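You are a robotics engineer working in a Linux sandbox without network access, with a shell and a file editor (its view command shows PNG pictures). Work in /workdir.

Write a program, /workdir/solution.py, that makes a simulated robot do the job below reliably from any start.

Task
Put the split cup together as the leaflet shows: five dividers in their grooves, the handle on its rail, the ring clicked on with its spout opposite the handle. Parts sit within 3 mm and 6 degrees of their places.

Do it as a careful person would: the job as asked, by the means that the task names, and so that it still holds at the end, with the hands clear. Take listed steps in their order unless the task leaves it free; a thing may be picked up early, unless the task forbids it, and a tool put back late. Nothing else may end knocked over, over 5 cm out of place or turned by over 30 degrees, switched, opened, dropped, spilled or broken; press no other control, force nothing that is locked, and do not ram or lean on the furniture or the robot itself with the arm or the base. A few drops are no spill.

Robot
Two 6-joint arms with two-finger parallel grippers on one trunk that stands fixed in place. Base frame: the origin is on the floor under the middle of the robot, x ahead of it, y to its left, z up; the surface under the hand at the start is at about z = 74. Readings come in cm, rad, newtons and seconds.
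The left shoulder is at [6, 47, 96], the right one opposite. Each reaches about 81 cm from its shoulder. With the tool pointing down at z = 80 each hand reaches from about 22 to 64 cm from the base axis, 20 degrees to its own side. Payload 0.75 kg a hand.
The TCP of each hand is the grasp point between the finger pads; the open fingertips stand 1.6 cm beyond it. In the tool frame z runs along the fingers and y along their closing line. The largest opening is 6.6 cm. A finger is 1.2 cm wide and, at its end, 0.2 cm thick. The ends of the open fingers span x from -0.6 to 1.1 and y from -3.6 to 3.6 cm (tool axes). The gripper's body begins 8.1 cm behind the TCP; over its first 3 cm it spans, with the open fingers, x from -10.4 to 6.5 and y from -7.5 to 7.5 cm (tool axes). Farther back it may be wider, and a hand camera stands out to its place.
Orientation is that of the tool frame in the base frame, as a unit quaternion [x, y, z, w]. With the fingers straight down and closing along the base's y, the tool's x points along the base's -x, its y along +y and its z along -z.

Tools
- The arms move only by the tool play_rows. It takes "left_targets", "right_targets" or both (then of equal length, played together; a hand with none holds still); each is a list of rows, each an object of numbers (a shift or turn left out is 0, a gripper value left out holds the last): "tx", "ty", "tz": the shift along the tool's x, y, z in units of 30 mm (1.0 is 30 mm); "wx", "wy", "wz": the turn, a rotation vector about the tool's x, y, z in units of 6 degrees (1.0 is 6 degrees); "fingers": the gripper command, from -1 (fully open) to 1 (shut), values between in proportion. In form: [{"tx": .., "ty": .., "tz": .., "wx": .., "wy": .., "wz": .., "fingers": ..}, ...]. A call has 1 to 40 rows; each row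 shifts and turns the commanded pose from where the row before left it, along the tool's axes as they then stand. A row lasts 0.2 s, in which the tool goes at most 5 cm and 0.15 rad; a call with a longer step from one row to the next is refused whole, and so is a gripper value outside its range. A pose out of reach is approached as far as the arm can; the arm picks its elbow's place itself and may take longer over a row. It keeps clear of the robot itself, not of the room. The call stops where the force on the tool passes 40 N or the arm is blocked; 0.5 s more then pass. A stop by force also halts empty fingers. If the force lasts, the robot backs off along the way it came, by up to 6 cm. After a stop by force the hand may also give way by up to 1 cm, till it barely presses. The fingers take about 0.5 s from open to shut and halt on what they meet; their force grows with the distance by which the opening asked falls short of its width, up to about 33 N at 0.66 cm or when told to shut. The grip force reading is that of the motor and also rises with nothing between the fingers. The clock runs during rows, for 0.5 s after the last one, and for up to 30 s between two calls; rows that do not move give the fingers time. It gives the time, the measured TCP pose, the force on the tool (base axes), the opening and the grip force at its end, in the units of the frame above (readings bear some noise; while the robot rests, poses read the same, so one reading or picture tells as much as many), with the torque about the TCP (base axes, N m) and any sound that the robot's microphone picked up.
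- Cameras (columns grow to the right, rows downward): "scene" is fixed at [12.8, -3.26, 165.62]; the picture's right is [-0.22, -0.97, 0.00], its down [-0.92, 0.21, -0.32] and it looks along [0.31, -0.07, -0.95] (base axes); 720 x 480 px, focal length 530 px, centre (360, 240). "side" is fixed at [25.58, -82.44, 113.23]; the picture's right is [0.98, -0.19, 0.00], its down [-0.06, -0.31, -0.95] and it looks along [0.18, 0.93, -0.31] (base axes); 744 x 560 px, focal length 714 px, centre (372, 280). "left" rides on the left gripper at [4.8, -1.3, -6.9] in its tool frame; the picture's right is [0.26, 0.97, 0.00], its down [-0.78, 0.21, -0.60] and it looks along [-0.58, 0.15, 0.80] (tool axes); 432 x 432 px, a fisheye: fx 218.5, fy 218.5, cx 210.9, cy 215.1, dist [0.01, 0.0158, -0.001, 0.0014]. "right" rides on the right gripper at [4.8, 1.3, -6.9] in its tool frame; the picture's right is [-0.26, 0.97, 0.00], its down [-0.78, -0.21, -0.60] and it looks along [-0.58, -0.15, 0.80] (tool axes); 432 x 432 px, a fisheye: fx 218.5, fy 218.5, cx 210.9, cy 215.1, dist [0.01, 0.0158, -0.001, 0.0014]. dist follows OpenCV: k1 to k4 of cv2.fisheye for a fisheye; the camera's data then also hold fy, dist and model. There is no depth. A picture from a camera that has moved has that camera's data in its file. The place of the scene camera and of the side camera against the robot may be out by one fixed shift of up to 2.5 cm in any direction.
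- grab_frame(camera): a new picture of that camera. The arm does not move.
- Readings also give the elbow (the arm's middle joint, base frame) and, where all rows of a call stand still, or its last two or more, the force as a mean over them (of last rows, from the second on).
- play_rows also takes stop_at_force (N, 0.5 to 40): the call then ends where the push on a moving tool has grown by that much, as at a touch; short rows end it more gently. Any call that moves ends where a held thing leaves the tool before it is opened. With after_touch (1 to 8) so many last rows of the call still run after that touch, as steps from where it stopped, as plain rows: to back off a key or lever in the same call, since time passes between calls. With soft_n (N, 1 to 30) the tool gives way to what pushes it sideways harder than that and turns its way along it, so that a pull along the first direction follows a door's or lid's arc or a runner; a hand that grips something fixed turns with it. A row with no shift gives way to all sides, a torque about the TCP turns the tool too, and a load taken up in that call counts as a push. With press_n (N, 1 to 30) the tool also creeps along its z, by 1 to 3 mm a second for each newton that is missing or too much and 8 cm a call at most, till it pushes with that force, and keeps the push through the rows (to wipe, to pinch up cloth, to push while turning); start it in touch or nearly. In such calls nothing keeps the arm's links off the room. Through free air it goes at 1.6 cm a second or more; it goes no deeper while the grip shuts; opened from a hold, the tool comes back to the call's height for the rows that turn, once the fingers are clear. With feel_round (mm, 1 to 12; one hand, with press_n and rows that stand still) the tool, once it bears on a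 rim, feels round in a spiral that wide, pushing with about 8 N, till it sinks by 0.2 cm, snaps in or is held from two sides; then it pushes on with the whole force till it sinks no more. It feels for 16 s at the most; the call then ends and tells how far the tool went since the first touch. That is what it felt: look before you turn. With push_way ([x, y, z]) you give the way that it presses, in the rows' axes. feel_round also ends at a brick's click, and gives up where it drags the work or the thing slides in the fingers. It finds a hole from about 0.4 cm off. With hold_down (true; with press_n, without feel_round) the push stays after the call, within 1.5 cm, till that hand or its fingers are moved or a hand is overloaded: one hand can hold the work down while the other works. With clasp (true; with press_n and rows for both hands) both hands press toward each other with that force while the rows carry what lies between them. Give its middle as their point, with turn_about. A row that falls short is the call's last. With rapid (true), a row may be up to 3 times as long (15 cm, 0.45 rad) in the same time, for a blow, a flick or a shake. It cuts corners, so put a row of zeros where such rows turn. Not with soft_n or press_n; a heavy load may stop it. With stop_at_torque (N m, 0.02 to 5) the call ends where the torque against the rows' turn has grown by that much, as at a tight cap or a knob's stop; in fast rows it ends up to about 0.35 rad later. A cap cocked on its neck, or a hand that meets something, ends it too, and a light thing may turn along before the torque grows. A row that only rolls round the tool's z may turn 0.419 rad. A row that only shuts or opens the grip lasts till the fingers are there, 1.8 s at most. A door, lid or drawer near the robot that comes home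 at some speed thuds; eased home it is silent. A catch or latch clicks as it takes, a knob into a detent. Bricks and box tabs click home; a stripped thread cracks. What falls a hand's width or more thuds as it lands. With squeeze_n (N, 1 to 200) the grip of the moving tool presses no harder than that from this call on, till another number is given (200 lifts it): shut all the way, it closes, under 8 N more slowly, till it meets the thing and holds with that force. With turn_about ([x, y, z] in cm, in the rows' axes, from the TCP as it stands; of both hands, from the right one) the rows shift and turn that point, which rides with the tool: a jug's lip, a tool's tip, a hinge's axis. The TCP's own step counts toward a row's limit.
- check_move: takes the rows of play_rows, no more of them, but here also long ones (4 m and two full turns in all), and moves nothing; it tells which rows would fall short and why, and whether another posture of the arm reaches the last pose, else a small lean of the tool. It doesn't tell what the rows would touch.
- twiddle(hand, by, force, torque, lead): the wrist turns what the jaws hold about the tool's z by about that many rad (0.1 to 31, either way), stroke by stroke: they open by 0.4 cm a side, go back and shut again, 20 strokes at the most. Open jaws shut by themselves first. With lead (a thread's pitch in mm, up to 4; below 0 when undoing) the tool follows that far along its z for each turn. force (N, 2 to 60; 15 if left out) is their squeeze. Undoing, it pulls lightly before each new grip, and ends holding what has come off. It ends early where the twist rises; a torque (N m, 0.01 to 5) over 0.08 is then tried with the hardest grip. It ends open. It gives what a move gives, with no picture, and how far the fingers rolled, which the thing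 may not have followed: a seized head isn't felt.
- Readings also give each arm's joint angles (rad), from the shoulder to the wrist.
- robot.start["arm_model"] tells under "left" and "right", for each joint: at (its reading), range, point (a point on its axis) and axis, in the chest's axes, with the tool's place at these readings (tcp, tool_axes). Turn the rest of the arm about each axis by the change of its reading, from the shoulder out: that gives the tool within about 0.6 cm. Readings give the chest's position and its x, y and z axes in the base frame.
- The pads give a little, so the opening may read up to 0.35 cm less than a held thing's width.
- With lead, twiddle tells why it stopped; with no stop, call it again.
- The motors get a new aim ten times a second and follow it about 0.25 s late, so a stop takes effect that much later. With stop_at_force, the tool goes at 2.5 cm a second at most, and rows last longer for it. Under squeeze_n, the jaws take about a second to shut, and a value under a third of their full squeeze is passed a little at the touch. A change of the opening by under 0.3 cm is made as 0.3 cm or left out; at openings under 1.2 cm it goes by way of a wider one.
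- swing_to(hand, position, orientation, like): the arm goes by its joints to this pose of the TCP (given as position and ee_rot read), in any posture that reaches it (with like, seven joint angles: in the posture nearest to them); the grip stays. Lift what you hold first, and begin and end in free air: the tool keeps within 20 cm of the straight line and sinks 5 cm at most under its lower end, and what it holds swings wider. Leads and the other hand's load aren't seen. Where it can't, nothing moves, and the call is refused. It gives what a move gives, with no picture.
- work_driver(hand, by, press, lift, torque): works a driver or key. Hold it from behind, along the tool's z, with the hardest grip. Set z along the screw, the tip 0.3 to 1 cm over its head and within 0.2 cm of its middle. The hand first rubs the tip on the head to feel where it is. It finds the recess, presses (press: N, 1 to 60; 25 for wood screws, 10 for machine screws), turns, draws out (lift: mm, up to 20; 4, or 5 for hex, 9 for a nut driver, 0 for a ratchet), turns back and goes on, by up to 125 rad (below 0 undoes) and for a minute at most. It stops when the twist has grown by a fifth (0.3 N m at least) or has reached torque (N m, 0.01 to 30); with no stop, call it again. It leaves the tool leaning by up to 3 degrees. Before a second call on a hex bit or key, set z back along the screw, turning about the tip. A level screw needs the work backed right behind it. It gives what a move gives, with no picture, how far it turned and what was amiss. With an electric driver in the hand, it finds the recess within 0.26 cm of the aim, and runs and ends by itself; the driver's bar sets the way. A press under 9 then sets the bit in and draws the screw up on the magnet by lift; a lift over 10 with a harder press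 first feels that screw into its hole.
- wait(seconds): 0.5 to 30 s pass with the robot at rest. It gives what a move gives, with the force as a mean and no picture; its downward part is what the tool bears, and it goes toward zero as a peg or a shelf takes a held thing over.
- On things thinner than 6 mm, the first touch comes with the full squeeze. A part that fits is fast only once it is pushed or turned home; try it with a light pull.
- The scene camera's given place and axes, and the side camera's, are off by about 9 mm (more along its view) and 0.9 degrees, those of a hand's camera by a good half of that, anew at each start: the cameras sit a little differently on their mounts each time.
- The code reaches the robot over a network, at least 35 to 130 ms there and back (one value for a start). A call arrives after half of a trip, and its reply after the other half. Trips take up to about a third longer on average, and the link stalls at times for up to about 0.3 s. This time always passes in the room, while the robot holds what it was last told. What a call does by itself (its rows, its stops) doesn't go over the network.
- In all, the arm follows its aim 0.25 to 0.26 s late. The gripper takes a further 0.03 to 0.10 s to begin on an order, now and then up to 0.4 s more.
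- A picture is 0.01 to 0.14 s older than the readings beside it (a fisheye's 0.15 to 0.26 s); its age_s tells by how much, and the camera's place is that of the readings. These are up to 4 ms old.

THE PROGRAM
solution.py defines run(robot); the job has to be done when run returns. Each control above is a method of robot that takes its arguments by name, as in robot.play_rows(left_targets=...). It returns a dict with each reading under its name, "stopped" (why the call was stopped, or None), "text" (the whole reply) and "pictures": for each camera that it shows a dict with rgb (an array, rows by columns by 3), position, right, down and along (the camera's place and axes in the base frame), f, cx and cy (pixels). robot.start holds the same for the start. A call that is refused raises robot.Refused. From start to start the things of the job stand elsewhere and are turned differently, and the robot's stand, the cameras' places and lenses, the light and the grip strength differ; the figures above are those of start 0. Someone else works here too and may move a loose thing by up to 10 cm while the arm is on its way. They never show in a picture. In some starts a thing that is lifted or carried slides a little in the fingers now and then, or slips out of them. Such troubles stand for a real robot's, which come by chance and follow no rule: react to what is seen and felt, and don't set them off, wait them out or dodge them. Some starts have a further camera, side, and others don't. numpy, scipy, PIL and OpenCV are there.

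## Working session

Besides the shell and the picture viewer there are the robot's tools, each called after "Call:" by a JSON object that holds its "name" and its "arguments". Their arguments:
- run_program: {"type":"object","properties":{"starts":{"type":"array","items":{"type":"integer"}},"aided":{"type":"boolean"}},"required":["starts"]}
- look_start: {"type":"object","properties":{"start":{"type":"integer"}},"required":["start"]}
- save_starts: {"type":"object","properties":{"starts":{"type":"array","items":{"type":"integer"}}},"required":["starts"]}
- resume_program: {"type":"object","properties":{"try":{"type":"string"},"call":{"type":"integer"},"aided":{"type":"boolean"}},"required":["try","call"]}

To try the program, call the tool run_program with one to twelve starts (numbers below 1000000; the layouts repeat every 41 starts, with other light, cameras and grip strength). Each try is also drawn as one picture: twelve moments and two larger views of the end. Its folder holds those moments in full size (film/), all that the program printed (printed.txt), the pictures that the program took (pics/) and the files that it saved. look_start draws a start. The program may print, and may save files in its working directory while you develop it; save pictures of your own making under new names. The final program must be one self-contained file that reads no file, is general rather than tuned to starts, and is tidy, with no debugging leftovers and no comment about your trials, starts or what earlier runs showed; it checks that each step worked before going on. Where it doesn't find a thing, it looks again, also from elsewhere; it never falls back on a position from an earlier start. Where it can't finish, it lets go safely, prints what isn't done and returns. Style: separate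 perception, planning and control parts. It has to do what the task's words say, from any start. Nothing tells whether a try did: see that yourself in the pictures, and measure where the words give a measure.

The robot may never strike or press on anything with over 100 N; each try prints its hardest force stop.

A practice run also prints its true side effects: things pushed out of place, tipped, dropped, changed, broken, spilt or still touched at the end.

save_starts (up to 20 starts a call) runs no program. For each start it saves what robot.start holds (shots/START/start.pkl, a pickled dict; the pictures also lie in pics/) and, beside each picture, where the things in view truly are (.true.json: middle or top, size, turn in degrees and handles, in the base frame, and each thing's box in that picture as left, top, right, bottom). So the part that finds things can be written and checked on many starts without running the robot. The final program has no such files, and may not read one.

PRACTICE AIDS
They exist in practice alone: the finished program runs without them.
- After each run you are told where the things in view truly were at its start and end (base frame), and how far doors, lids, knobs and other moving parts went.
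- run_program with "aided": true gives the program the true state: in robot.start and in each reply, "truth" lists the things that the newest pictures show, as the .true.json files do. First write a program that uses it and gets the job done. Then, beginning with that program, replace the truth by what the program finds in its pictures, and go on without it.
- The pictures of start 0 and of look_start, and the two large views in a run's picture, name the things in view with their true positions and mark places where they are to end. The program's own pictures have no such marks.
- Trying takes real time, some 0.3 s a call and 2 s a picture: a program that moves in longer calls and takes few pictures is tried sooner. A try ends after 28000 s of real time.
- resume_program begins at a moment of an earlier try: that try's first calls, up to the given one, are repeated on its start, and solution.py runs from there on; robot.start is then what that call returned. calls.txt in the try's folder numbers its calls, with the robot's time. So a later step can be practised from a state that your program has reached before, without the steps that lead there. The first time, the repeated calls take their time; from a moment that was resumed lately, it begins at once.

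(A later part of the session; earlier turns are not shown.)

```bash
cd /workdir; cat src/00_geometry* src/10_models*
```

```text
"""Puts the split cup together: five dividers, then the handle, then the spout ring.

Every part is located by fitting its known shape to the outlines in the hand cameras' pictures.
The same fits calibrate the arms as the job goes on.  Lengths are in cm, angles in rad.
"""
import functools
import itertools
from dataclasses import dataclass, replace

import cv2
import numpy as np
from scipy.optimize import least_squares
from scipy.spatial import ConvexHull
from scipy.spatial.transform import Rotation

# ======================================================================================
# Geometry
# ======================================================================================

DEG = np.pi / 180
X, Y, Z = np.eye(3)


def frame(rotation=None, position=(0, 0, 0)):
    """A 4 x 4 pose."""
    pose = np.eye(4)
    if rotation is not None:
        pose[:3, :3] = rotation
    pose[:3, 3] = position
    return pose


def shift(x=0.0, y=0.0, z=0.0):
    return frame(None, (x, y, z))


def turn(axis, angle):
    return frame(Rotation.from_rotvec(axis * angle).as_matrix())


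def upright(x, y, z, yaw):
    return shift(x, y, z) @ turn(Z, yaw)


def inverse(pose):
    return frame(pose[:3, :3].T, -pose[:3, :3].T @ pose[:3, 3])


def apply(pose, points):
    return np.asarray(points, float) @ pose[:3, :3].T + pose[:3, 3]


def from_twist(twist):
    """A pose from a shift and a rotation vector."""
    return frame(Rotation.from_rotvec(twist[3:]).as_matrix(), twist[:3])


def to_twist(pose):
    return np.r_[pose[:3, 3], Rotation.from_matrix(pose[:3, :3]).as_rotvec()]


def between(start, end, share):
    """A pose on the straight way from one pose to another."""
    rotation = Rotation.from_rotvec(share * to_twist(inverse(start) @ end)[3:]).as_matrix()
    return frame(start[:3, :3] @ rotation, start[:3, 3] + share * (end[:3, 3] - start[:3, 3]))


def about(point, motion):
    """The same motion, but turning about this point."""
    return shift(*point) @ motion @ inverse(shift(*point))


def yaw_of(pose):
    return np.arctan2(pose[1, 0], pose[0, 0])


def lean_of(pose):
    return np.arccos(np.clip(pose[2, 2], -1, 1))


def wrap(angle):
    return (angle + np.pi) % (2 * np.pi) - np.pi


def norm(vectors):
    return np.linalg.norm(vectors, axis=-1)


def unit(vectors):
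    return vectors / np.maximum(norm(vectors), 1e-9)[..., None]


def soft_step(value, middle, width):
    """Rises from 0 to 1 round the middle; a negative width makes it fall."""
    return 0.5 + 0.5 * np.tanh((value - middle) / width)


class Convex:
    """A convex solid, given by its corners."""

    def __init__(self, corners):
        self.corners = np.asarray(corners, float)
        faces = ConvexHull(self.corners).equations
        self.planes = faces[np.unique(faces.round(4) + 0.0, axis=0, return_index=True)[1]]

    def depth(self, origin, rays):
        """How far each ray runs before it enters the solid; infinite if it misses."""
        slope = rays @ self.planes[:, :3].T
        slope[np.abs(slope) < 1e-9] = 1e-9
        run = -(self.planes[:, :3] @ origin + self.planes[:, 3]) / slope
        enter = np.where(slope < 0, run, 0).max(-1).clip(0)
        leave = np.where(slope > 0, run, np.inf).min(-1)
        return np.where(enter < leave, enter, np.inf)

    def distance(self, points):
        """At least how far outside the solid each point lies."""
        return (points @ self.planes[:, :3].T + self.planes[:, 3]).max(-1)

    def holds(self, points):
        return self.distance(points) < 0

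    def edges(self, spacing):
        """Points along the edges, and the edges' directions there."""
        on_face = np.abs(self.corners @ self.planes[:, :3].T + self.planes[:, 3]) < 1e-3
        points, tangents = [], []
        for i, j in itertools.combinations(range(len(self.corners)), 2):
            if (on_face[i] & on_face[j]).sum() >= 2:
                span = self.corners[j] - self.corners[i]
                count = max(1, round(norm(span) / spacing))
                points.append(self.corners[i] + np.outer((np.arange(count) + 0.5) / count, span))
                tangents.append(np.tile(unit(span), (count, 1)))
        return np.vstack(points), np.vstack(tangents)


def box(xs, ys, zs):
    return Convex(list(itertools.product(xs, ys, zs)))


def circle(radius, height, spacing):
    """Points of a level circle, and its directions there."""
    angles = np.linspace(0, 2 * np.pi, round(2 * np.pi * radius / spacing), endpoint=False)
    cos, sin = np.cos(angles), np.sin(angles)
    return np.c_[radius * cos, radius * sin, np.full_like(cos, height)], np.c_[-sin, cos, 0 * cos]


class Tube:
    """An upright hollow cylinder round the z axis."""

    def __init__(self, inner, outer, bottom, top):
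        self.inner, self.outer, self.bottom, self.top = inner, outer, bottom, top
        self.corners = np.vstack([circle(outer, z, 2.0)[0] for z in (bottom, top)])

    def depth(self, origin, rays):
        flat = np.maximum((rays[..., :2] ** 2).sum(-1), 1e-12)
        nearest = -(rays[..., :2] @ origin[:2]) / flat
        miss = origin[:2] @ origin[:2] - flat * nearest ** 2
        outer, inner = (np.sqrt(np.maximum(r * r - miss, 0) / flat) for r in (self.outer, self.inner))
        rise = np.where(np.abs(rays[..., 2]) < 1e-9, 1e-9, rays[..., 2])
        ends = (self.bottom - origin[2]) / rise, (self.top - origin[2]) / rise
        enter = np.maximum(np.minimum(*ends), nearest - outer).clip(0)
        leave = np.minimum(np.maximum(*ends), nearest + outer)
        enter = np.where(np.abs(enter - nearest) < inner, nearest + inner, enter)
        return np.where(enter < leave, enter, np.inf)

    def holds(self, points):
        radius, height = norm(points[:, :2]), points[:, 2]
        return (self.inner < radius) & (radius < self.outer) & (self.bottom < height) & (height < self.top)

    def edges(self, spacing):
        rims = [circle(r, z, spacing) for r in (self.inner, self.outer) if r for z in (self.bottom, self.top)]
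        return np.vstack([rim[0] for rim in rims]), np.vstack([rim[1] for rim in rims])


class Shape:
    """A rigid thing of one colour, made of solids.  Fits turn it about its pivot."""

    def __init__(self, colour, solids, pivot=(0, 0, 0), spacing=0.25):
        self.colour, self.solids, self.pivot = colour, solids, np.asarray(pivot, float)
        self.corners = np.vstack([solid.corners for solid in solids])
        self.low, self.high, self.hull = self.corners.min(0), self.corners.max(0), Convex(self.corners)
        edges = [solid.edges(spacing) for solid in solids]
        self.points, self.tangents = (np.vstack(column) for column in zip(*edges))

    def filling(self, heights, spacing):
        """Points of a grid that lie inside the shape."""
        steps = spacing * np.arange(-20, 21)
        grid = np.array(list(itertools.product(steps, steps, heights)))
        return grid[np.any([solid.holds(grid) for solid in self.solids], axis=0)]

    def depth(self, pose, rays):
        """Depth along rays from the origin of the frame in which the shape has this pose."""
        origin, local = inverse(pose)[:3, 3], rays @ pose[:3, :3]
        near = norm(np.cross((self.low + self.high) / 2 - origin, local)) < norm(self.high - self.low) / 2
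        depth = np.full(near.shape, np.inf)
        if near.any():
            depth[near] = np.min([solid.depth(origin, local[near]) for solid in self.solids], axis=0)
        return depth


# ======================================================================================
# Shapes of the parts and of the hand
# ======================================================================================

TABLE = 74.0
CUP_RADIUS, CUP_BORE, CUP_HEIGHT, CUP_FLOOR = 5.1, 4.85, 8.5, 0.47
DIVIDER_HEIGHT, DIVIDER_THICKNESS = 7.9, 0.22
DIVIDER_WIDTH = {"blue": 9.5, "yellow": 8.8, "red": 6.6}
GROOVE_OFFSET = {"blue": 0.0, "yellow": 1.72, "red": 3.33}
RIB_END = {"blue": 4.08, "yellow": 3.72, "red": 2.68}
GROOVES = [("blue", 0), ("yellow", 1), ("yellow", -1), ("red", 1), ("red", -1)]    # in the leaflet's order
RACK_PITCH, RACK_FLOOR, RACK_HEIGHT = 4.2, 0.6, 2.2
RACK_SLOTS = [("blue", 0), ("yellow", 2), ("yellow", -2), ("red", 1), ("red", -1)]
HANDLE_HEIGHT, RAIL_TOP = 5.8, 7.3
RING_SKIRT, RING_TOP = 1.05, 2.7
HANDLE_SEAT = shift(7.7, 0, 1.18)                   # places in the cup, whose x axis points to its rail
RING_SEAT = shift(0, 0, CUP_HEIGHT - 0.85)
MAX_GAP = 6.6
BOTH = (1, -1)


def divider_seat(colour, side):
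    return shift(0, side * GROOVE_OFFSET[colour], CUP_FLOOR)


def make_divider(colour):
    half = DIVIDER_WIDTH[colour] / 2
    plate = box((-half, half), (-DIVIDER_THICKNESS / 2, DIVIDER_THICKNESS / 2), (0, DIVIDER_HEIGHT))
    return Shape(colour, [plate], (0, 0, DIVIDER_HEIGHT / 2))


def make_rail():
    return [box((5.0, 6.4), (-1.2, 1.2), (0, 1.2)), box((5.0, 5.65), (-0.4, 0.4), (1.2, 7.0)),
            box((5.65, 5.95), (-0.75, 0.75), (1.2, RAIL_TOP))]


def make_cup():
    solids = [Tube(CUP_BORE, CUP_RADIUS, 0, CUP_HEIGHT), Tube(0, CUP_BORE, 0, CUP_FLOOR)] + make_rail()
    for (colour, side), end in itertools.product(GROOVES, BOTH):
        y = side * GROOVE_OFFSET[colour]
        solids.append(box((end * RIB_END[colour], end * DIVIDER_WIDTH[colour] / 2), (y - 0.45, y + 0.45), (0, 7.8)))
    return Shape("white", solids, (0, 0, CUP_HEIGHT), spacing=2.0)


def make_handle():
    tall, loop = (0, HANDLE_HEIGHT), (-0.86, 0.86)
    solids = [box((-1.65, -1.32), (-1.2, 1.2), tall), box((1.4, 2.48), loop, (0, 5.77)),
              box((-1.32, 1.4), loop, (0, 0.6)), box((-1.32, 1.4), loop, (4.87, 5.77))]
    for side in BOTH:
        solids += [box((-2.5, -1.65), (0.82 * side, 1.2 * side), tall),
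                   box((-2.5, -2.16), (0.46 * side, 0.82 * side), tall)]
    return Shape("teal", solids, (0, 0, HANDLE_HEIGHT / 2), spacing=0.2)


def make_ring():
    top = RING_SKIRT
    solids = [Tube(5.2, 5.45, 0, top - 0.05), Tube(4.565, 5.45, top - 0.05, top),
              box((-0.59, 0.59), (-5, 5), (top - 0.05, top + 0.02)), box((-0.54, 0.54), (-1.53, 1.53), (top, 2.67)),
              Convex([(x, y * side, z - sink) for x, y, z in ((-7.18, 1.1, 1.83), (-4.6, 2.4, top))
                      for side in BOTH for sink in (0, 0.2)])]
    posts = [(-2.39, 4.83, top), (-4.77, 2.44, top), (-7.35, 1.05, 1.6)]
    for side, wall in itertools.product(BOTH, (posts[:2], posts[1:])):
        solids.append(Convex([(x + 0.2 * inner, (y - 0.27 * inner) * side, z)
                              for x, y, foot in wall for z in (foot, 2.42) for inner in (0, 1)]))
    return Shape("teal", solids, (0, 0, top))


@functools.lru_cache(maxsize=None)
def make_fingers(gap):
    """Both fingers in the tool's frame; only the lines of their tips are used for fitting."""
    def solid(profile, side, thickness):
        return Convex([(x, side * (gap / 2 + 0.099 * (1.59 - z) + outer * thickness(z)), z)
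                       for x, z in profile for outer in (0, 1)])

    wedge = [(0.92, 1.59), (-0.08, 1.59), (-2.71, -5.7), (2.37, -5.7)]
    knuckle = circle(0.87, 0, 0.55)[0][:, :2] + (1.97, -5.05)
    root = [(2.3, -5.7), (-2.0, -5.7), (-2.0, -8.1), (2.3, -8.1)]
    solids = [solid(wedge, side, lambda z: 0.135 + 0.316 * (1.59 - z)) for side in BOTH]
    solids += [solid(profile, side, lambda z: 1.9) for profile in (knuckle, root) for side in BOTH]
    fingers = Shape("black", solids, (4.79, 0, -6.94), spacing=0.15)
    tips = fingers.points[:, 2] > -4.0
    fingers.points, fingers.tangents = fingers.points[tips], fingers.tangents[tips]
    return fingers


@functools.lru_cache(maxsize=None)
def hand_points(gap):
    """Points all over the fingers, the camera and the gripper's body, in the tool's frame."""
    body = [box((3.2, 6.5), (-2.9, 2.9), (-9, -5.6)), box((-4, 4), (-7.5, 7.5), (-14, -8.1)),
            Convex([(x, y, z) for x, z in ((-10.4, -8.1), (-13, -11), (-13, -16), (6.5, -16), (6.5, -8.1))
                    for y in (-3, 3)])]
    solids = make_fingers(gap).solids[:2] + body
    return np.vstack([solid.edges(2.5)[0] for solid in solids] + [solid.corners for solid in solids])


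CUP, HANDLE, RING = make_cup(), make_handle(), make_ring()
LEAFLET = Shape("white", [Convex([(x, y, z) for x in (-21, 21) for y, z in ((-9.65, 0), (9.65, 0), (4.4, 26.5))])],
                spacing=2.0)
RACK = Shape("wood", [box((-3, 3), (-10.5, 10.5), (0, RACK_HEIGHT))], spacing=2.0)
DIVIDERS = {colour: make_divider(colour) for colour in DIVIDER_WIDTH}
```

```bash
cd /workdir; cat src/40_planning*
```

```text
# ======================================================================================
# Planning
# ======================================================================================

SAFE_HEIGHT = TABLE + 10.5      # above all the parts
CARRY_HEIGHT = 3.5              # at which things are carried over the free table
DETOUR_COST = 8.0               # of having to move a part before it can be fitted


def tool_at(position, heading, pitch=0.0):
    """The tool pointing down, its camera behind it; a negative pitch tips the fingers forward."""
    return upright(*position, heading) @ POINTING_DOWN @ turn(Y, pitch)


def parking(hand):
    return tool_at((30, -58 * SIDE[hand], 106), 0, -10 * DEG)


def bearing(hand, spot):
    offset = spot[:2] - shoulder(hand)[:2]
    return np.arctan2(offset[1], offset[0])


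def within_reach(joints):
    return (joints[..., 2] > 0.5) & (joints[..., 4] > 0.25) \
        & ((joints > JOINT_LOW + 0.15) & (joints < JOINT_HIGH - 0.15)).all(-1)


def effort(hand, poses):
    """How awkward tool poses are for an arm; infinite if out of reach."""
    joints = joints_for(hand, poses)
    strain = (np.maximum(0, 1.1 - joints[..., 2]) / 0.6) ** 2 + (joints[..., 3] / 1.2) ** 2 \
        + (np.maximum(0, 0.6 - joints[..., 4]) / 0.35) ** 2 + (joints[..., 5] / 2.5) ** 2
    return np.where(within_reach(joints), strain, np.inf)


def clearance(points, obstacles):
    """How far each point is from the nearest obstacle."""
    distances = [shape.hull.distance(apply(inverse(pose), points)) for shape, pose in obstacles]
    return np.min(distances + [np.full(points.shape[:-1], 99.0)], axis=0)


def swept_points(gap, load=None, grip=None):
    """Points on the hand and on what it holds, in the tool's frame."""
    points = hand_points(round(min(gap, MAX_GAP), 1))
    if load is None:
        return points
    return np.vstack([points, apply(grip, load.shape.points[::4]), apply(grip, load.shape.corners)])


# ---- routes ----

def straight(start, end):
    twist = to_twist(inverse(start) @ end)
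    count = int(max(norm(twist[:3]) / 2, norm(twist[3:]) / 0.1)) + 1
    return [between(start, end, step / count) for step in range(1, count + 1)]


def swing(hand, start, end):
    """The way on which all joints turn evenly."""
    first, last = joints_for(hand, start), joints_for(hand, end)
    count = int(np.max(np.abs(last - first) / [0.04, 0.04, 0.06, 0.1, 0.1, 0.1])) + 1
    return [tool_pose(hand, joints) for joints in np.linspace(first, last, count + 1)[1:]]


def route(hand, start, goal, points, obstacles, floors=(SAFE_HEIGHT,)):
    """Tool poses from start to goal that keep the points clear: up to one of the floors, across, and down."""
    def lifted(pose, floor, back):
        pose = shift(z=max(0, floor - apply(pose, points)[:, 2].min())) @ pose
        toward = unit((shoulder(hand) - pose[:3, 3]) * [1, 1, 0])
        for retreat in range(back, 30, 2):
            if joints_for(hand, shift(*retreat * toward) @ pose)[2] > 0.45:
                break
        return shift(*retreat * toward) @ pose

    def room(poses):
        return clearance(np.array([apply(pose, points) for pose in poses]), obstacles).min()

    def ways():
        if norm((goal - start)[:2, 3]) < 3 and norm(to_twist(inverse(start) @ goal)[3:]) < 0.8:
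            yield straight(start, goal)
        for floor, back in [(floor, 0) for floor in floors] + [(floors[-1] + 3, 8), (floors[-1] + 8, 16)]:
            up, over = lifted(start, floor, back), lifted(goal, floor, back)
            yield straight(start, up) + swing(hand, up, over) + straight(over, goal)

    needed, best = min(1.5, room([start, goal]) - 0.3), (-np.inf, None)
    for poses in ways():
        joints = joints_for(hand, np.array([start] + poses))
        if np.abs(np.diff(joints, axis=0)).max() < 0.6 and np.abs(joints[1:, 3]).max() < 2.2:
            best = max(best, (room(poses), poses), key=lambda option: option[0])
            if best[0] >= needed:
                break
    return best[1] if best[0] >= min(needed, 0.3) else None


def viewpoint(hand, mount, target, heading, ahead, obstacles):
    """A tool pose from which the camera sees a point at this angle ahead of the tool's axis; or None."""
    for pitch in np.array([-10, 0, -20, -30, -40]) * DEG:
        tool = tool_at((0, 0, 0), heading, pitch)
        camera = target - 20 * tool_at((0, 0, 0), heading, pitch - ahead)[:3, 2]
        pose = shift(*camera - apply(tool, mount[:3, 3])) @ tool
        if np.isfinite(effort(hand, pose)) and clearance(apply(pose, swept_points(MAX_GAP)), obstacles).min() > 2:
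            return pose
    return None


# ---- grasps ----

@dataclass
class Grasp:
    hand: str
    pose: np.ndarray        # of the tool, in the thing's frame
    opening: float
    width: float            # of the thing between the fingers
    for_fitting: bool       # so that the camera can guide the thing into the cup
    cost: float


def entry_way(shape, tool):
    """The poses, relative to its seat, through which a part goes into the cup when the tool has this pose on it.

    The part first meets the cup on the side far from the camera, and that side guides the rest in.
    """
    ahead = -np.sign(tool[:2, 0])
    if shape is HANDLE:
        return [shift(outward, 0, height - HANDLE_SEAT[2, 3])
                for outward, height in ((0.25, 9.2), (0.25, 8.0), (-0.12, 7.7), (-0.05, 7.0), (0, 5.6))]
    if shape is RING:
        return [shift(0, ahead[1] * outward, height - RING_SEAT[2, 3])
                @ about((0, ahead[1] * 5.2, 0), turn(X, -ahead[1] * lean * DEG))
                for outward, height, lean in ((0.35, 9.3, 9), (0.35, 8.1, 9), (-0.2, 8.05, 9), (-0.15, 7.9, 3.6), (0, 7.6, 0))]
    width = DIVIDER_WIDTH[shape.colour]
    return [shift(ahead[0] * outward, 0, height - CUP_FLOOR) @ about((ahead[0] * width / 2, 0, 0), turn(Y, ahead[0] * raised / width))
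            for outward, height, raised in ((-0.3, 9.3, 1.2), (-0.3, 7.7, 1.2), (0.12, 7.5, 1.2), (0.12, 6.8, 0.6), (0.03, 5.8, 0))]


def table_effort(way, poses):
    """How awkward it is to take or leave a thing at these poses."""
    return (effort(way.hand, poses @ way.pose) + effort(way.hand, shift(z=4) @ poses @ way.pose)) / 2


def seat_effort(way, shape, seats):
    """How awkward it is to fit a part at these seats."""
    above = shift(z=1) @ entry_way(shape, way.pose)[0]
    return (effort(way.hand, seats @ way.pose) + 2 * effort(way.hand, seats @ above @ way.pose)) / 3


def grasps_of(thing, for_fitting, hands=SIDE):
    def varied(position, headings, pitches, opening, width):
        return [Grasp(hand, tool_at(position, heading * DEG, pitch * DEG), opening, width, for_fitting, abs(pitch - pitches[0]) / 20)
                for hand in hands for heading in headings for pitch in pitches]

    leans = (0, -10, 10) if for_fitting else (0, -15, -30, -42)
    if thing.shape is CUP:
        wall = (CUP_RADIUS + CUP_BORE) / 2
        return [grasp for side in BOTH for grasp in varied((0, side * wall, CUP_HEIGHT - 0.1), (0, 180), leans, 1.5, 0.25)]
    if thing.shape is HANDLE:
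        return varied((0.55, 0, HANDLE_HEIGHT - 0.3), (0,) if for_fitting else (0, 180), leans, 4.2, 1.72) \
            + varied((0, 0, HANDLE_HEIGHT - 0.3), () if for_fitting else (90, -90), leans, MAX_GAP, 5.0)
    if thing.shape is RING:
        return varied((0, 0, 2.9), (90, -90), leans, 3.4, 1.08) \
            + varied((0, 0, 2.9), () if for_fitting else (0, 180), leans, 5.2, 3.06)
    return varied((0, 0, DIVIDER_HEIGHT - 0.1), (0, 180), (-22, -30, -38, -10), 3.0, DIVIDER_THICKNESS)


def crowding(grasp, pose, obstacles):
    """The cost of the hand's nearness to other things when it has a thing at this pose."""
    room = clearance(apply(pose @ grasp.pose, swept_points(grasp.opening)), obstacles).min()
    return max(0, 2.5 - room) if room > 0.5 else np.inf


def ways_to_take(scene, thing, for_fitting, *ignoring):
    """The grasps, with their hands and costs, by which a thing can be taken from where it is."""
    if thing.grasp:
        return [thing.grasp]
    obstacles = scene.standing(*scene.neighbours(thing), *ignoring)
    ways = with_costs(grasps_of(thing, for_fitting, scene.free_hands), lambda way: table_effort(way, thing.pose))
    return with_costs(ways, lambda way: crowding(way, thing.pose, obstacles))


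def with_costs(ways, further_cost):
    """Those grasps that remain possible with a further cost, cheapest first."""
    ways = [replace(way, cost=way.cost + further_cost(way)) for way in ways]
    return sorted((way for way in ways if np.isfinite(way.cost)), key=lambda way: way.cost)


def cheapest(ways, further_costs):
    """The least cost over these grasps, for each of many places."""
    return functools.reduce(np.minimum, (way.cost + further_costs(way) for way in ways), np.inf)


def equal_seats(part, seat):
    return [seat, seat @ turn(Z, np.pi)] if part.is_divider else [seat]


def plan_fitting(scene, parts, seat):
    """The part, the seat and the grasp with which a place in the cup is easiest to fill; or None."""
    options = []
    for part in [part for part in parts if part.grasp] or parts:
        ways, obstacles = ways_to_take(scene, part, True), scene.standing(part, scene.cup)
        for turned in equal_seats(part, seat):
            end = scene.cup.pose @ turned
            options += [(part, turned, way)
                        for way in with_costs(ways, lambda way: seat_effort(way, part.shape, end) + crowding(way, end, obstacles))]
    return min(options, key=lambda option: option[2].cost, default=None)


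# ---- places on the table ----

def standing_places(scene, thing, yaws):
    """Upright poses on the free table, and the cost of their nearness to other things."""
    spots = np.array(list(itertools.product(range(20, 62, 2), range(-36, 36, 2), [TABLE])), float)
    poses = np.array([turn(Z, yaw) for yaw in yaws for _ in spots])
    poses[:, :3, 3] = np.tile(spots, (len(yaws), 1))
    outline = thing.shape.corners[:, :2]
    if thing is scene.cup:
        outline = np.vstack([outline, apply(HANDLE_SEAT, HANDLE.corners)[:, :2]])
    outline = np.vstack([outline[ConvexHull(outline).vertices], (0, 0)])
    points = outline @ poses[:, :3, :2].transpose(0, 2, 1) + poses[:, None, :3, 3] + 0.9 * Z
    room = np.minimum(clearance(points, scene.standing(thing)), -scene.table.distance(points)).min(1)
    return poses[room > 2.5], 0.6 * np.maximum(0, 5 - room[room > 2.5])


def plan_move(scene, thing, poses, costs):
    """The cheapest of these places to which a thing can be carried: the place, the grasp and the cost; or None."""
    ways, obstacles = ways_to_take(scene, thing, False), scene.standing(thing)
    order = costs + 0.7 * cheapest(ways, lambda way: table_effort(way, poses))
    for index in np.argsort(order)[:min(100, np.isfinite(order).sum())]:
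        for way in with_costs(ways, lambda way: table_effort(way, poses[index]) + crowding(way, poses[index], obstacles)):
            return poses[index], way, costs[index]
    return None


def work_left(scene, cup_poses):
    """How hard the remaining parts are to fit with the cup at each of these poses; the next one counts most."""
    total, weight = 0, 2.0
    for part, seat in scene.open_seats():
        def seating(way):
            return np.min([seat_effort(way, part.shape, cup_poses @ turned) for turned in equal_seats(part, seat)], axis=0)

        cost = cheapest(ways_to_take(scene, part, True, scene.cup), seating)
        if not part.is_divider and not part.grasp:
            cost = np.minimum(cost, DETOUR_COST + cheapest(grasps_of(part, True), seating))
        total, weight = total + weight * np.minimum(cost, 3 * DETOUR_COST) * (0.4 if part.is_divider else 1), 1.0
    return total


def plan_cup_move(scene):
    """A clearly better place for the cup, and the grasp that takes it there; or None."""
    poses, costs = standing_places(scene, scene.cup, np.arange(0, 360, 15) * DEG)
    plan = plan_move(scene, scene.cup, poses, costs + work_left(scene, poses))
    note('cup plan', plan and (plan[0], plan[1].hand, plan[1].cost, plan[2]), work_left(scene, scene.cup.pose))  #D
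    return plan[:2] if plan and plan[2] < work_left(scene, scene.cup.pose) - 2.5 else None


def plan_part_move(scene, part, seat):
    """A place from which a part can be fitted, and the grasp that takes it there; or None."""
    poses, costs = standing_places(scene, part, np.arange(0, 360, 20) * DEG)
    ways = with_costs(grasps_of(part, True), lambda way: seat_effort(way, part.shape, scene.cup.pose @ seat))
    costs += cheapest(ways, lambda way: table_effort(way, poses)) + 0.02 * norm((poses - part.pose)[:, :2, 3])
    plan = plan_move(scene, part, poses, costs)
    return plan and plan[:2]


def plan_rack_move(scene):
    """A divider, a grasp and how far to slide the rack along its length by them; None if it may stay.

    The rack is slid to bring its far end within reach, and back once that isn't needed.
    """
    racked = [divider for divider in scene.dividers if divider.slot is not None]
    if not racked:
        return None
    slides = np.arange(-12, 13)
    poses = np.array([scene.rack.pose @ shift(y=slide) for slide in slides])
    outline = np.array([apply(pose, [(x, y, 0.9) for x in (-4.8, 0, 4.8) for y in np.linspace(-10.5, 10.5, 8)]) for pose in poses])
    room = np.minimum(clearance(outline, scene.standing(scene.rack, *racked)), 2 - scene.table.distance(outline)).min(1)
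    costs = 0.8 * np.maximum(0, np.abs(slides + scene.rack_slid) - 2.5) + 0.05 * np.abs(slides)
    for divider in racked:
        costs += np.minimum(20, cheapest(grasps_of(divider, True), lambda way: table_effort(way, slot_pose(poses, divider.slot))))
    for index in np.argsort(costs):
        passed = (slides * slides[index] > 0) & (np.abs(slides) <= abs(slides[index]))
        if costs[index] < costs[slides == 0] - 1.5 and room[passed].min() > min(1.5, room[slides == 0] - 0.2):
            options = [(divider, way, slides[index]) for divider in racked
                       for way in with_costs(ways_to_take(scene, divider, True),
                                             lambda way: table_effort(way, slot_pose(poses[index], divider.slot)))]
            if options:
                return min(options, key=lambda option: option[1].cost)
    return None


def plan_set_down(scene, thing):
    """A free place near by for a thing that is in a hand; or None."""
    poses, costs = standing_places(scene, thing, yaw_of(thing.pose) + np.array([0, 30, -30, 60, -60]) * DEG)
    plan = plan_move(scene, thing, poses, costs + 0.2 * norm((poses - thing.pose)[:, :2, 3]))
    return plan and plan[0]
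```

```bash
cd /workdir; cat src/60_task*
```

```text
# ======================================================================================
# Handling things
# ======================================================================================

CLOSE_LOOK = 2.6        # height above a grasp of the last look


class Handler:
    """Looks for things, takes them, carries them and leaves them."""

    def __init__(self, robot):
        self.scene = Scene()
        self.estimator = Estimator([self.scene.cup] + self.scene.parts)
        self.eyes = Eyes(robot, self.scene, self.estimator)
        self.arms = {hand: Arm(robot, hand, self.estimator) for hand in SIDE}

    # ---- moving ----

    def travel(self, arm, goal, ignoring=(), floors=(SAFE_HEIGHT,)):
        points = swept_points(arm.gap, arm.load, arm.grip)
        poses = route(arm.hand, arm.aim, goal, points, self.scene.standing(*ignoring), floors)
        if poses is None:
            raise Trouble("there is no clear way for the %s arm" % arm.hand)
        arm.glide(poses, 2.5 if arm.load else 3.5, eased=True)
        arm.take_stock()

    def park(self, arm):
        if norm((arm.aim - parking(arm.hand))[:3, 3]) > 6:
            self.travel(arm, parking(arm.hand))

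    def use(self, hand):
        """The arm that works next; the other one makes way."""
        for other in self.arms.values():
            if other.hand != hand:
                self.park(other)
        return self.arms[hand]

    # ---- looking ----

    def calibrate(self, arm):
        arm.open_to(MAX_GAP)
        for view in [None, parking(arm.hand)] + [tool_at((30, y * -SIDE[arm.hand], 102), 0, 0) for y in (35, 25, 45)]:
            if view is not None:
                self.travel(arm, view)
            if self.eyes.calibrate(arm):
                return
        raise Trouble("the %s hand's camera doesn't show its fingers" % arm.hand)

    def survey(self):
        """Finds all loose things from above, with the arms out of the way."""
        scene = self.scene
        for arm in self.arms.values():
            self.park(arm)
        picture = self.eyes.overview()
        if scene.table is None:
            self.eyes.spot_furniture(picture)
        for thing in (scene.rack, scene.cup, scene.ring, scene.handle):
            if thing.seat is None and not thing.grasp and (thing is not scene.rack or scene.racked):
                if not self.eyes.spot(picture, thing):
                    raise Trouble("the %s can't be found" % thing.name)

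    def find(self, arm, thing):
        """Measures a thing with a hand's camera, from higher up and aside if it doesn't show; gives the picture."""
        for aside, up in ((0, 0), (2, 2), (-5, 5)):
            if up:
                self.travel(arm, shift(z=up) @ arm.aim @ shift(y=aside * SIDE[arm.hand]))
            picture = self.eyes.picture(arm)
            if self.eyes.locate(arm, picture, thing):
                return picture
        raise Lost(thing)

    def view(self, thing, headings, ahead):
        """Takes a free hand's camera to look at a thing, along one of that hand's headings; gives the arm, or None."""
        target, obstacles = thing.pose[:3, 3] + thing.shape.high[2] / 2 * Z, self.scene.standing()
        poses = {hand: viewpoint(hand, self.estimator.mounts[hand], target, headings[hand], ahead, obstacles)
                 for hand in self.scene.free_hands}
        hand = min((hand for hand in poses if poses[hand] is not None), key=lambda h: effort(h, poses[h]), default=None)
        if hand is None:
            return None
        arm = self.use(hand)
        arm.open_to(MAX_GAP)
        self.travel(arm, poses[hand])
        return arm

    def look_at(self, thing):
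        arm = self.view(thing, {hand: bearing(hand, thing.pose[:3, 3]) for hand in SIDE}, 6 * DEG)
        if arm:
            self.find(arm, thing)

    def examine_cup(self, with_rail):
        """Makes sure of the line of the cup's grooves, and if asked, of the end at which its rail is."""
        cup = self.scene.cup
        votes = np.exp(-(wrap(2 * (CUP_YAWS - yaw_of(cup.pose))) / (24 * DEG)) ** 2)
        for detour in (0, 180, 50, 0, -50, 0, 120, -120, 0):
            heading = yaw_of(cup.pose) + (180 + detour) * DEG
            arm = self.view(cup, dict.fromkeys(SIDE, heading), 12 * DEG) or self.view(cup, dict.fromkeys(SIDE, heading + np.pi), 12 * DEG)
            if arm is None:
                continue
            votes = 0.8 * votes + self.eyes.cup_votes(arm, self.find(arm, cup))
            change = wrap(votes.argmax() * DEG - yaw_of(cup.pose))
            lead = lead_of(votes if with_rail else np.maximum(votes[:180], votes[180:]))
            note('examine', arm.hand, detour, change / DEG, votes.max(), lead)  #D
            if abs(change) > 3 * DEG and (with_rail or lead > 1.2 or abs(change) < 170 * DEG):
                self.estimator.put(cup, cup.pose @ turn(Z, change), STANDING * [1, 1, 1, 1, 1, 0.3])
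            if abs(wrap(2 * change)) < 8 * DEG and votes.max() > 2.2 and lead > 1.0:
                return
        raise Trouble("the cup's grooves can't be made out")

    # ---- taking and leaving ----

    def grip(self, thing, grasp):
        """Shuts a hand on a thing; gives the arm."""
        arm = self.use(grasp.hand)
        arm.open_to(grasp.opening if thing.seen_close else MAX_GAP)
        far_look = height = max(SAFE_HEIGHT + 3.5 - (thing.pose @ grasp.pose)[2, 3], 6)
        for _ in range(7):
            close = height == CLOSE_LOOK
            self.travel(arm, shift(z=height) @ thing.pose @ grasp.pose, self.scene.neighbours(thing) if close else ())
            if close:
                arm.settle(arm.aim, tolerance=0.25)
            self.find(arm, thing)
            goal = thing.pose @ grasp.pose
            miss = norm((goal - arm.pose)[:2, 3]) + 3 * norm(to_twist(inverse(arm.pose) @ goal)[3:])
            note('approach', thing.name, arm.hand, height, miss)  #D
            if miss > 4 or joints_for(arm.hand, goal)[2] < 0.4:
                raise Trouble("the %s has to be taken another way" % thing.name)
            if close and miss < 0.6:
                break
            height = CLOSE_LOOK if miss < 2 else far_look
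            arm.open_to(grasp.opening)
        else:
            raise Trouble("the hand doesn't come to rest over the " + thing.name)
        if not arm.descend([shift(z=CLOSE_LOOK - 0.4) @ goal, goal], 0.8):
            raise Trouble("the fingers landed on something")
        grip = inverse(arm.pose) @ thing.pose
        arm.open_to(0)
        note('shut', thing.name, arm.gap, arm.lag, to_twist(grip @ grasp.pose))  #D
        if not max(grasp.width - 0.4, EMPTY_GAP) < arm.gap < grasp.width + 0.4:
            arm.open_to(grasp.opening)
            raise Lost(thing, "wasn't between the fingers")
        slid = to_twist(grip @ grasp.pose) * [1, 0, 1, 0, 1, 0]
        arm.load, arm.grip, thing.grasp = thing, from_twist(slid) @ inverse(grasp.pose), grasp
        return arm

    def take(self, thing, grasp):
        arm = self.grip(thing, grasp)
        if thing.slot is not None:
            self.draw_from_rack(arm)
        else:
            arm.lift(CARRY_HEIGHT)
        arm.take_stock()
        return arm

    def draw_from_rack(self, arm):
        """Lifts a divider leaning toward the rack's middle; leaning away, it would wedge and take the rack along."""
        divider = arm.load
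        foot, inward = (arm.aim @ arm.grip)[:3, 3], -np.sign(divider.slot) * self.scene.rack.pose[:3, 1]
        level = upright(*foot, yaw_of(arm.aim @ arm.grip)) @ inverse(arm.grip)
        arm.glide([shift(z=height) @ about(foot + Z, turn(np.cross(Z, inward), lean * DEG)) @ level
                   for height, lean in ((0.1, 1.5), (1.0, 2.0), (2.8, 2.5))], 0.4)
        divider.slot = None
        arm.lift(7.2, 1.5)

    def let_go(self, arm, opening, rise):
        arm.unload()
        arm.open_to(opening)
        arm.lift(rise)
        arm.take_stock()

    def set_down(self, arm, place):
        """Carries the held thing low over the table and stands it there."""
        thing, opening = arm.load, arm.load.grasp.opening
        self.eyes.measure_grip(arm, self.eyes.picture(arm))
        self.travel(arm, shift(z=CARRY_HEIGHT) @ place @ inverse(arm.grip), floors=TABLE + np.array([CARRY_HEIGHT, 7, 10.5]))
        self.eyes.measure_grip(arm, self.eyes.picture(arm))
        arm.descend([shift(z=height) @ place @ inverse(arm.grip) for height in (2.0, -0.2)], 0.4)
        note('set down', arm.lag, (arm.pose @ arm.grip)[2, 3])  #D
        self.let_go(arm, opening, 4)
        self.estimator.put(thing, upright(*thing.pose[:2, 3], TABLE, yaw_of(thing.pose)), JUST_LEFT)

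    def move_thing(self, thing, place, grasp):
        arm = self.take(thing, grasp)
        self.set_down(arm, place)
        self.find(arm, thing)

    def slide_rack(self, divider, grasp, distance):
        """Slides the rack along its length by one of its dividers."""
        arm, rack = self.grip(divider, grasp), self.scene.rack
        try:
            arm.glide([shift(*distance * rack.pose[:3, 1]) @ arm.aim], 0.4, eased=True)
            self.scene.rack_slid += distance
        finally:
            if arm.load:
                self.let_go(arm, grasp.opening, 6)
        self.eyes.place_rack(rack.pose @ shift(y=distance))
        self.find(arm, divider)


# ======================================================================================
# The job
# ======================================================================================

def foot_miss(shape, pose, wanted):
    """How far the foot of a shape is from where it should be, along x and y."""
    foot = shape.corners[shape.corners[:, 2] < 0.01]
    if shape is HANDLE:
        foot = foot[foot[:, 0] < -1.5]
    return np.abs((apply(pose, foot) - apply(wanted, foot))[:, :2]).max(0)


class Job(Handler):
    """The leaflet's steps.  Each can be begun again after a trouble."""

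    def prepare(self):
        for arm in self.arms.values():
            self.calibrate(arm)
            self.park(arm)
        self.survey()

    def stand_cup(self):
        """Moves the cup if the arms reach it clearly better elsewhere; tells whether it did."""
        plan = plan_cup_move(self.scene)
        if plan:
            self.move_thing(self.scene.cup, *plan)
        return plan is not None

    def place_cup(self):
        for thing in (self.scene.ring, self.scene.handle, self.scene.dividers[0]):
            if not thing.seen_close:
                self.look_at(thing)
        self.examine_cup(with_rail=False)
        self.stand_cup()
        self.examine_cup(with_rail=True)

    def fetch(self, parts, seat):
        """Takes one of these parts so that it can be fitted; gives the arm and the seat."""
        scene = self.scene
        if not scene.cup.seen_close:
            self.examine_cup(with_rail=True)
        if not (parts[0].is_divider or parts[0].seen_close):
            self.look_at(parts[0])
        plan = plan_fitting(scene, parts, seat)
        if plan is None and self.stand_cup():
            plan = plan_fitting(scene, parts, seat)
        if plan is None and not (parts[0].is_divider or parts[0].grasp):
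            move = plan_part_move(scene, parts[0], seat)
            if move:
                self.move_thing(parts[0], *move)
                plan = plan_fitting(scene, parts, seat)
        if plan is None:
            raise Trouble("the %s can't be brought to the cup" % parts[0].name)
        part, seat, grasp = plan
        if not part.grasp:
            self.take(part, grasp)
        return self.use(grasp.hand), seat

    # ---- leading a part into the cup ----

    def observe_fitting(self, arm):
        """Measures the cup and the held part; gives the part's pose in the cup's frame."""
        cup, picture = self.scene.cup, self.eyes.picture(arm)
        self.eyes.measure_grip(arm, picture)
        covered = arm.load is self.scene.ring and (inverse(cup.pose) @ arm.load.pose)[2, 3] < CUP_HEIGHT + 2.3
        if not self.eyes.locate(arm, picture, cup, search=not covered) and not covered:
            raise Lost(cup)
        return inverse(cup.pose) @ arm.pose @ arm.grip

    def tool_for(self, arm, pose):
        """The tool's pose that brings the held part to this pose in the cup's frame."""
        goal = self.scene.cup.pose @ pose @ inverse(arm.grip)
        if joints_for(arm.hand, goal)[2] < 0.3:
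            raise Trouble("the cup is out of the %s arm's reach" % arm.hand)
        return goal

    def hover(self, arm, pose, tolerance):
        """Brings the held part to rest over the cup, within a tolerance along the cup's x and y."""
        for rise in (2.8, 0.7):
            self.travel(arm, shift(z=rise) @ self.tool_for(arm, pose))
            self.observe_fitting(arm)
        for attempt in range(6):
            goal = self.tool_for(arm, pose)
            if norm((goal - arm.aim)[:2, 3]) > 1.5:
                self.travel(arm, shift(z=2.5) @ goal)
            arm.settle(goal)
            now = self.observe_fitting(arm)
            miss = foot_miss(arm.load.shape, now, pose)
            note('hover', miss, now[2, 3] - pose[2, 3])  #D
            if (miss < np.array(tolerance) * (1 + 0.2 * attempt)).all():
                return
        raise Trouble("the %s doesn't come to rest over its place" % arm.load.name)

    def feed(self, arm, poses, speed):
        arm.glide([self.tool_for(arm, pose) for pose in poses], speed)

    def enter(self, arm, seat, tolerance, is_in):
        """Leads the held part a little way into the cup, again if it doesn't go in; gives its pose there."""
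        for _ in range(4):
            way = [seat @ pose for pose in entry_way(arm.load.shape, inverse(arm.grip))]
            self.hover(arm, way[0], tolerance)
            self.feed(arm, way[1:], 0.25)
            now = self.observe_fitting(arm)
            note('entered', arm.lag, to_twist(inverse(way[-1]) @ now), foot_miss(arm.load.shape, now, way[-1]))  #D
            if is_in(now[2, 3] - way[-1][2, 3], foot_miss(arm.load.shape, now, way[-1])):
                return way[-1]
            arm.lift(way[0][2, 3] - way[-1][2, 3] + 1)
        raise Trouble("the %s doesn't go in" % arm.load.name)

    # ---- the steps ----

    def fit_divider(self, groove):
        colour, scene = groove[0], self.scene
        if len(scene.free_hands) == 2:
            move = plan_rack_move(scene)
            if move:
                self.slide_rack(*move)
        arm, seat = self.fetch(scene.loose_dividers(colour), divider_seat(*groove))
        divider = arm.load
        entered = self.enter(arm, seat, (0.2, 0.12), lambda high, miss: high < 0.8 and miss[1] < 0.3)
        self.feed(arm, [entered, shift(z=0.8) @ seat], 0.5)
        note('down', arm.lag, arm.force)  #D
        self.let_go(arm, 0.9, 3)
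        divider.seat, scene.filled[groove] = seat, divider
        self.find(arm, scene.cup)

    def fit_handle(self):
        handle = self.scene.handle
        arm, seat = self.fetch([handle], HANDLE_SEAT)
        entered = self.enter(arm, seat, (0.15, 0.07), lambda high, miss: high < 0.8 and (miss < 0.3).all())
        self.feed(arm, [entered, shift(z=-0.2) @ seat], 0.5)
        note('down', arm.lag, arm.force)  #D
        self.let_go(arm, 3.2, 5)
        handle.seat = seat
        self.find(arm, self.scene.cup)

    def fit_ring(self):
        ring = self.scene.ring
        arm, seat = self.fetch([ring], RING_SEAT)
        self.enter(arm, seat, (0.12, 0.2), lambda high, miss: (miss < 0.4).all())
        if not any("snap" in arm.press(force, 2.4) for force in (26, 30)):
            raise Trouble("the ring doesn't click on")
        self.let_go(arm, 2.6, 5)
        ring.seat = seat
        self.eyes.locate(arm, self.eyes.picture(arm), self.scene.cup)  #D

    def finish(self):
        for arm in self.arms.values():
            self.park(arm)

    # ---- carrying on after troubles ----

    def withdraw(self, arm):
        """Lifts a hand, and what it holds, clear of the work."""
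        lowest = apply(arm.pose, swept_points(arm.gap, arm.load, arm.grip))[:, 2].min()
        if lowest < SAFE_HEIGHT and not (arm.load and not arm.load.grasp.for_fitting):
            arm.lift(SAFE_HEIGHT - lowest)
            arm.take_stock()

    def put_down(self, arm):
        self.eyes.measure_grip(arm, self.eyes.picture(arm))
        place = plan_set_down(self.scene, arm.load)
        if place is None:
            raise Trouble("there is no free place for the " + arm.load.name)
        self.set_down(arm, place)

    def recover(self, trouble):
        for arm in self.arms.values():
            self.withdraw(arm)
            if arm.load and not arm.load.grasp.for_fitting:
                self.put_down(arm)
        if isinstance(trouble, Lost):
            trouble.thing.seen_close = False
            self.survey()

    def persist(self, step):
        trouble = None
        for _ in range(6):
            try:
                if trouble:
                    self.recover(trouble)
                return step()
            except Trouble as new_trouble:
                trouble = new_trouble
                note('TROUBLE', trouble)  #D
                print('trouble:', trouble)  #D
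        raise trouble

    def assemble(self):
        dividers = [functools.partial(self.fit_divider, groove) for groove in GROOVES]
        for step in [self.prepare, self.place_cup, *dividers, self.fit_handle, self.fit_ring, self.finish]:
            self.persist(step)


def run(robot):
    job = Job(robot)
    try:
        job.assemble()
    except Trouble as trouble:
        print("Not done:", trouble)
        for arm in job.arms.values(): job.eyes.picture(arm)  #D
        job.eyes.overview()  #D
```

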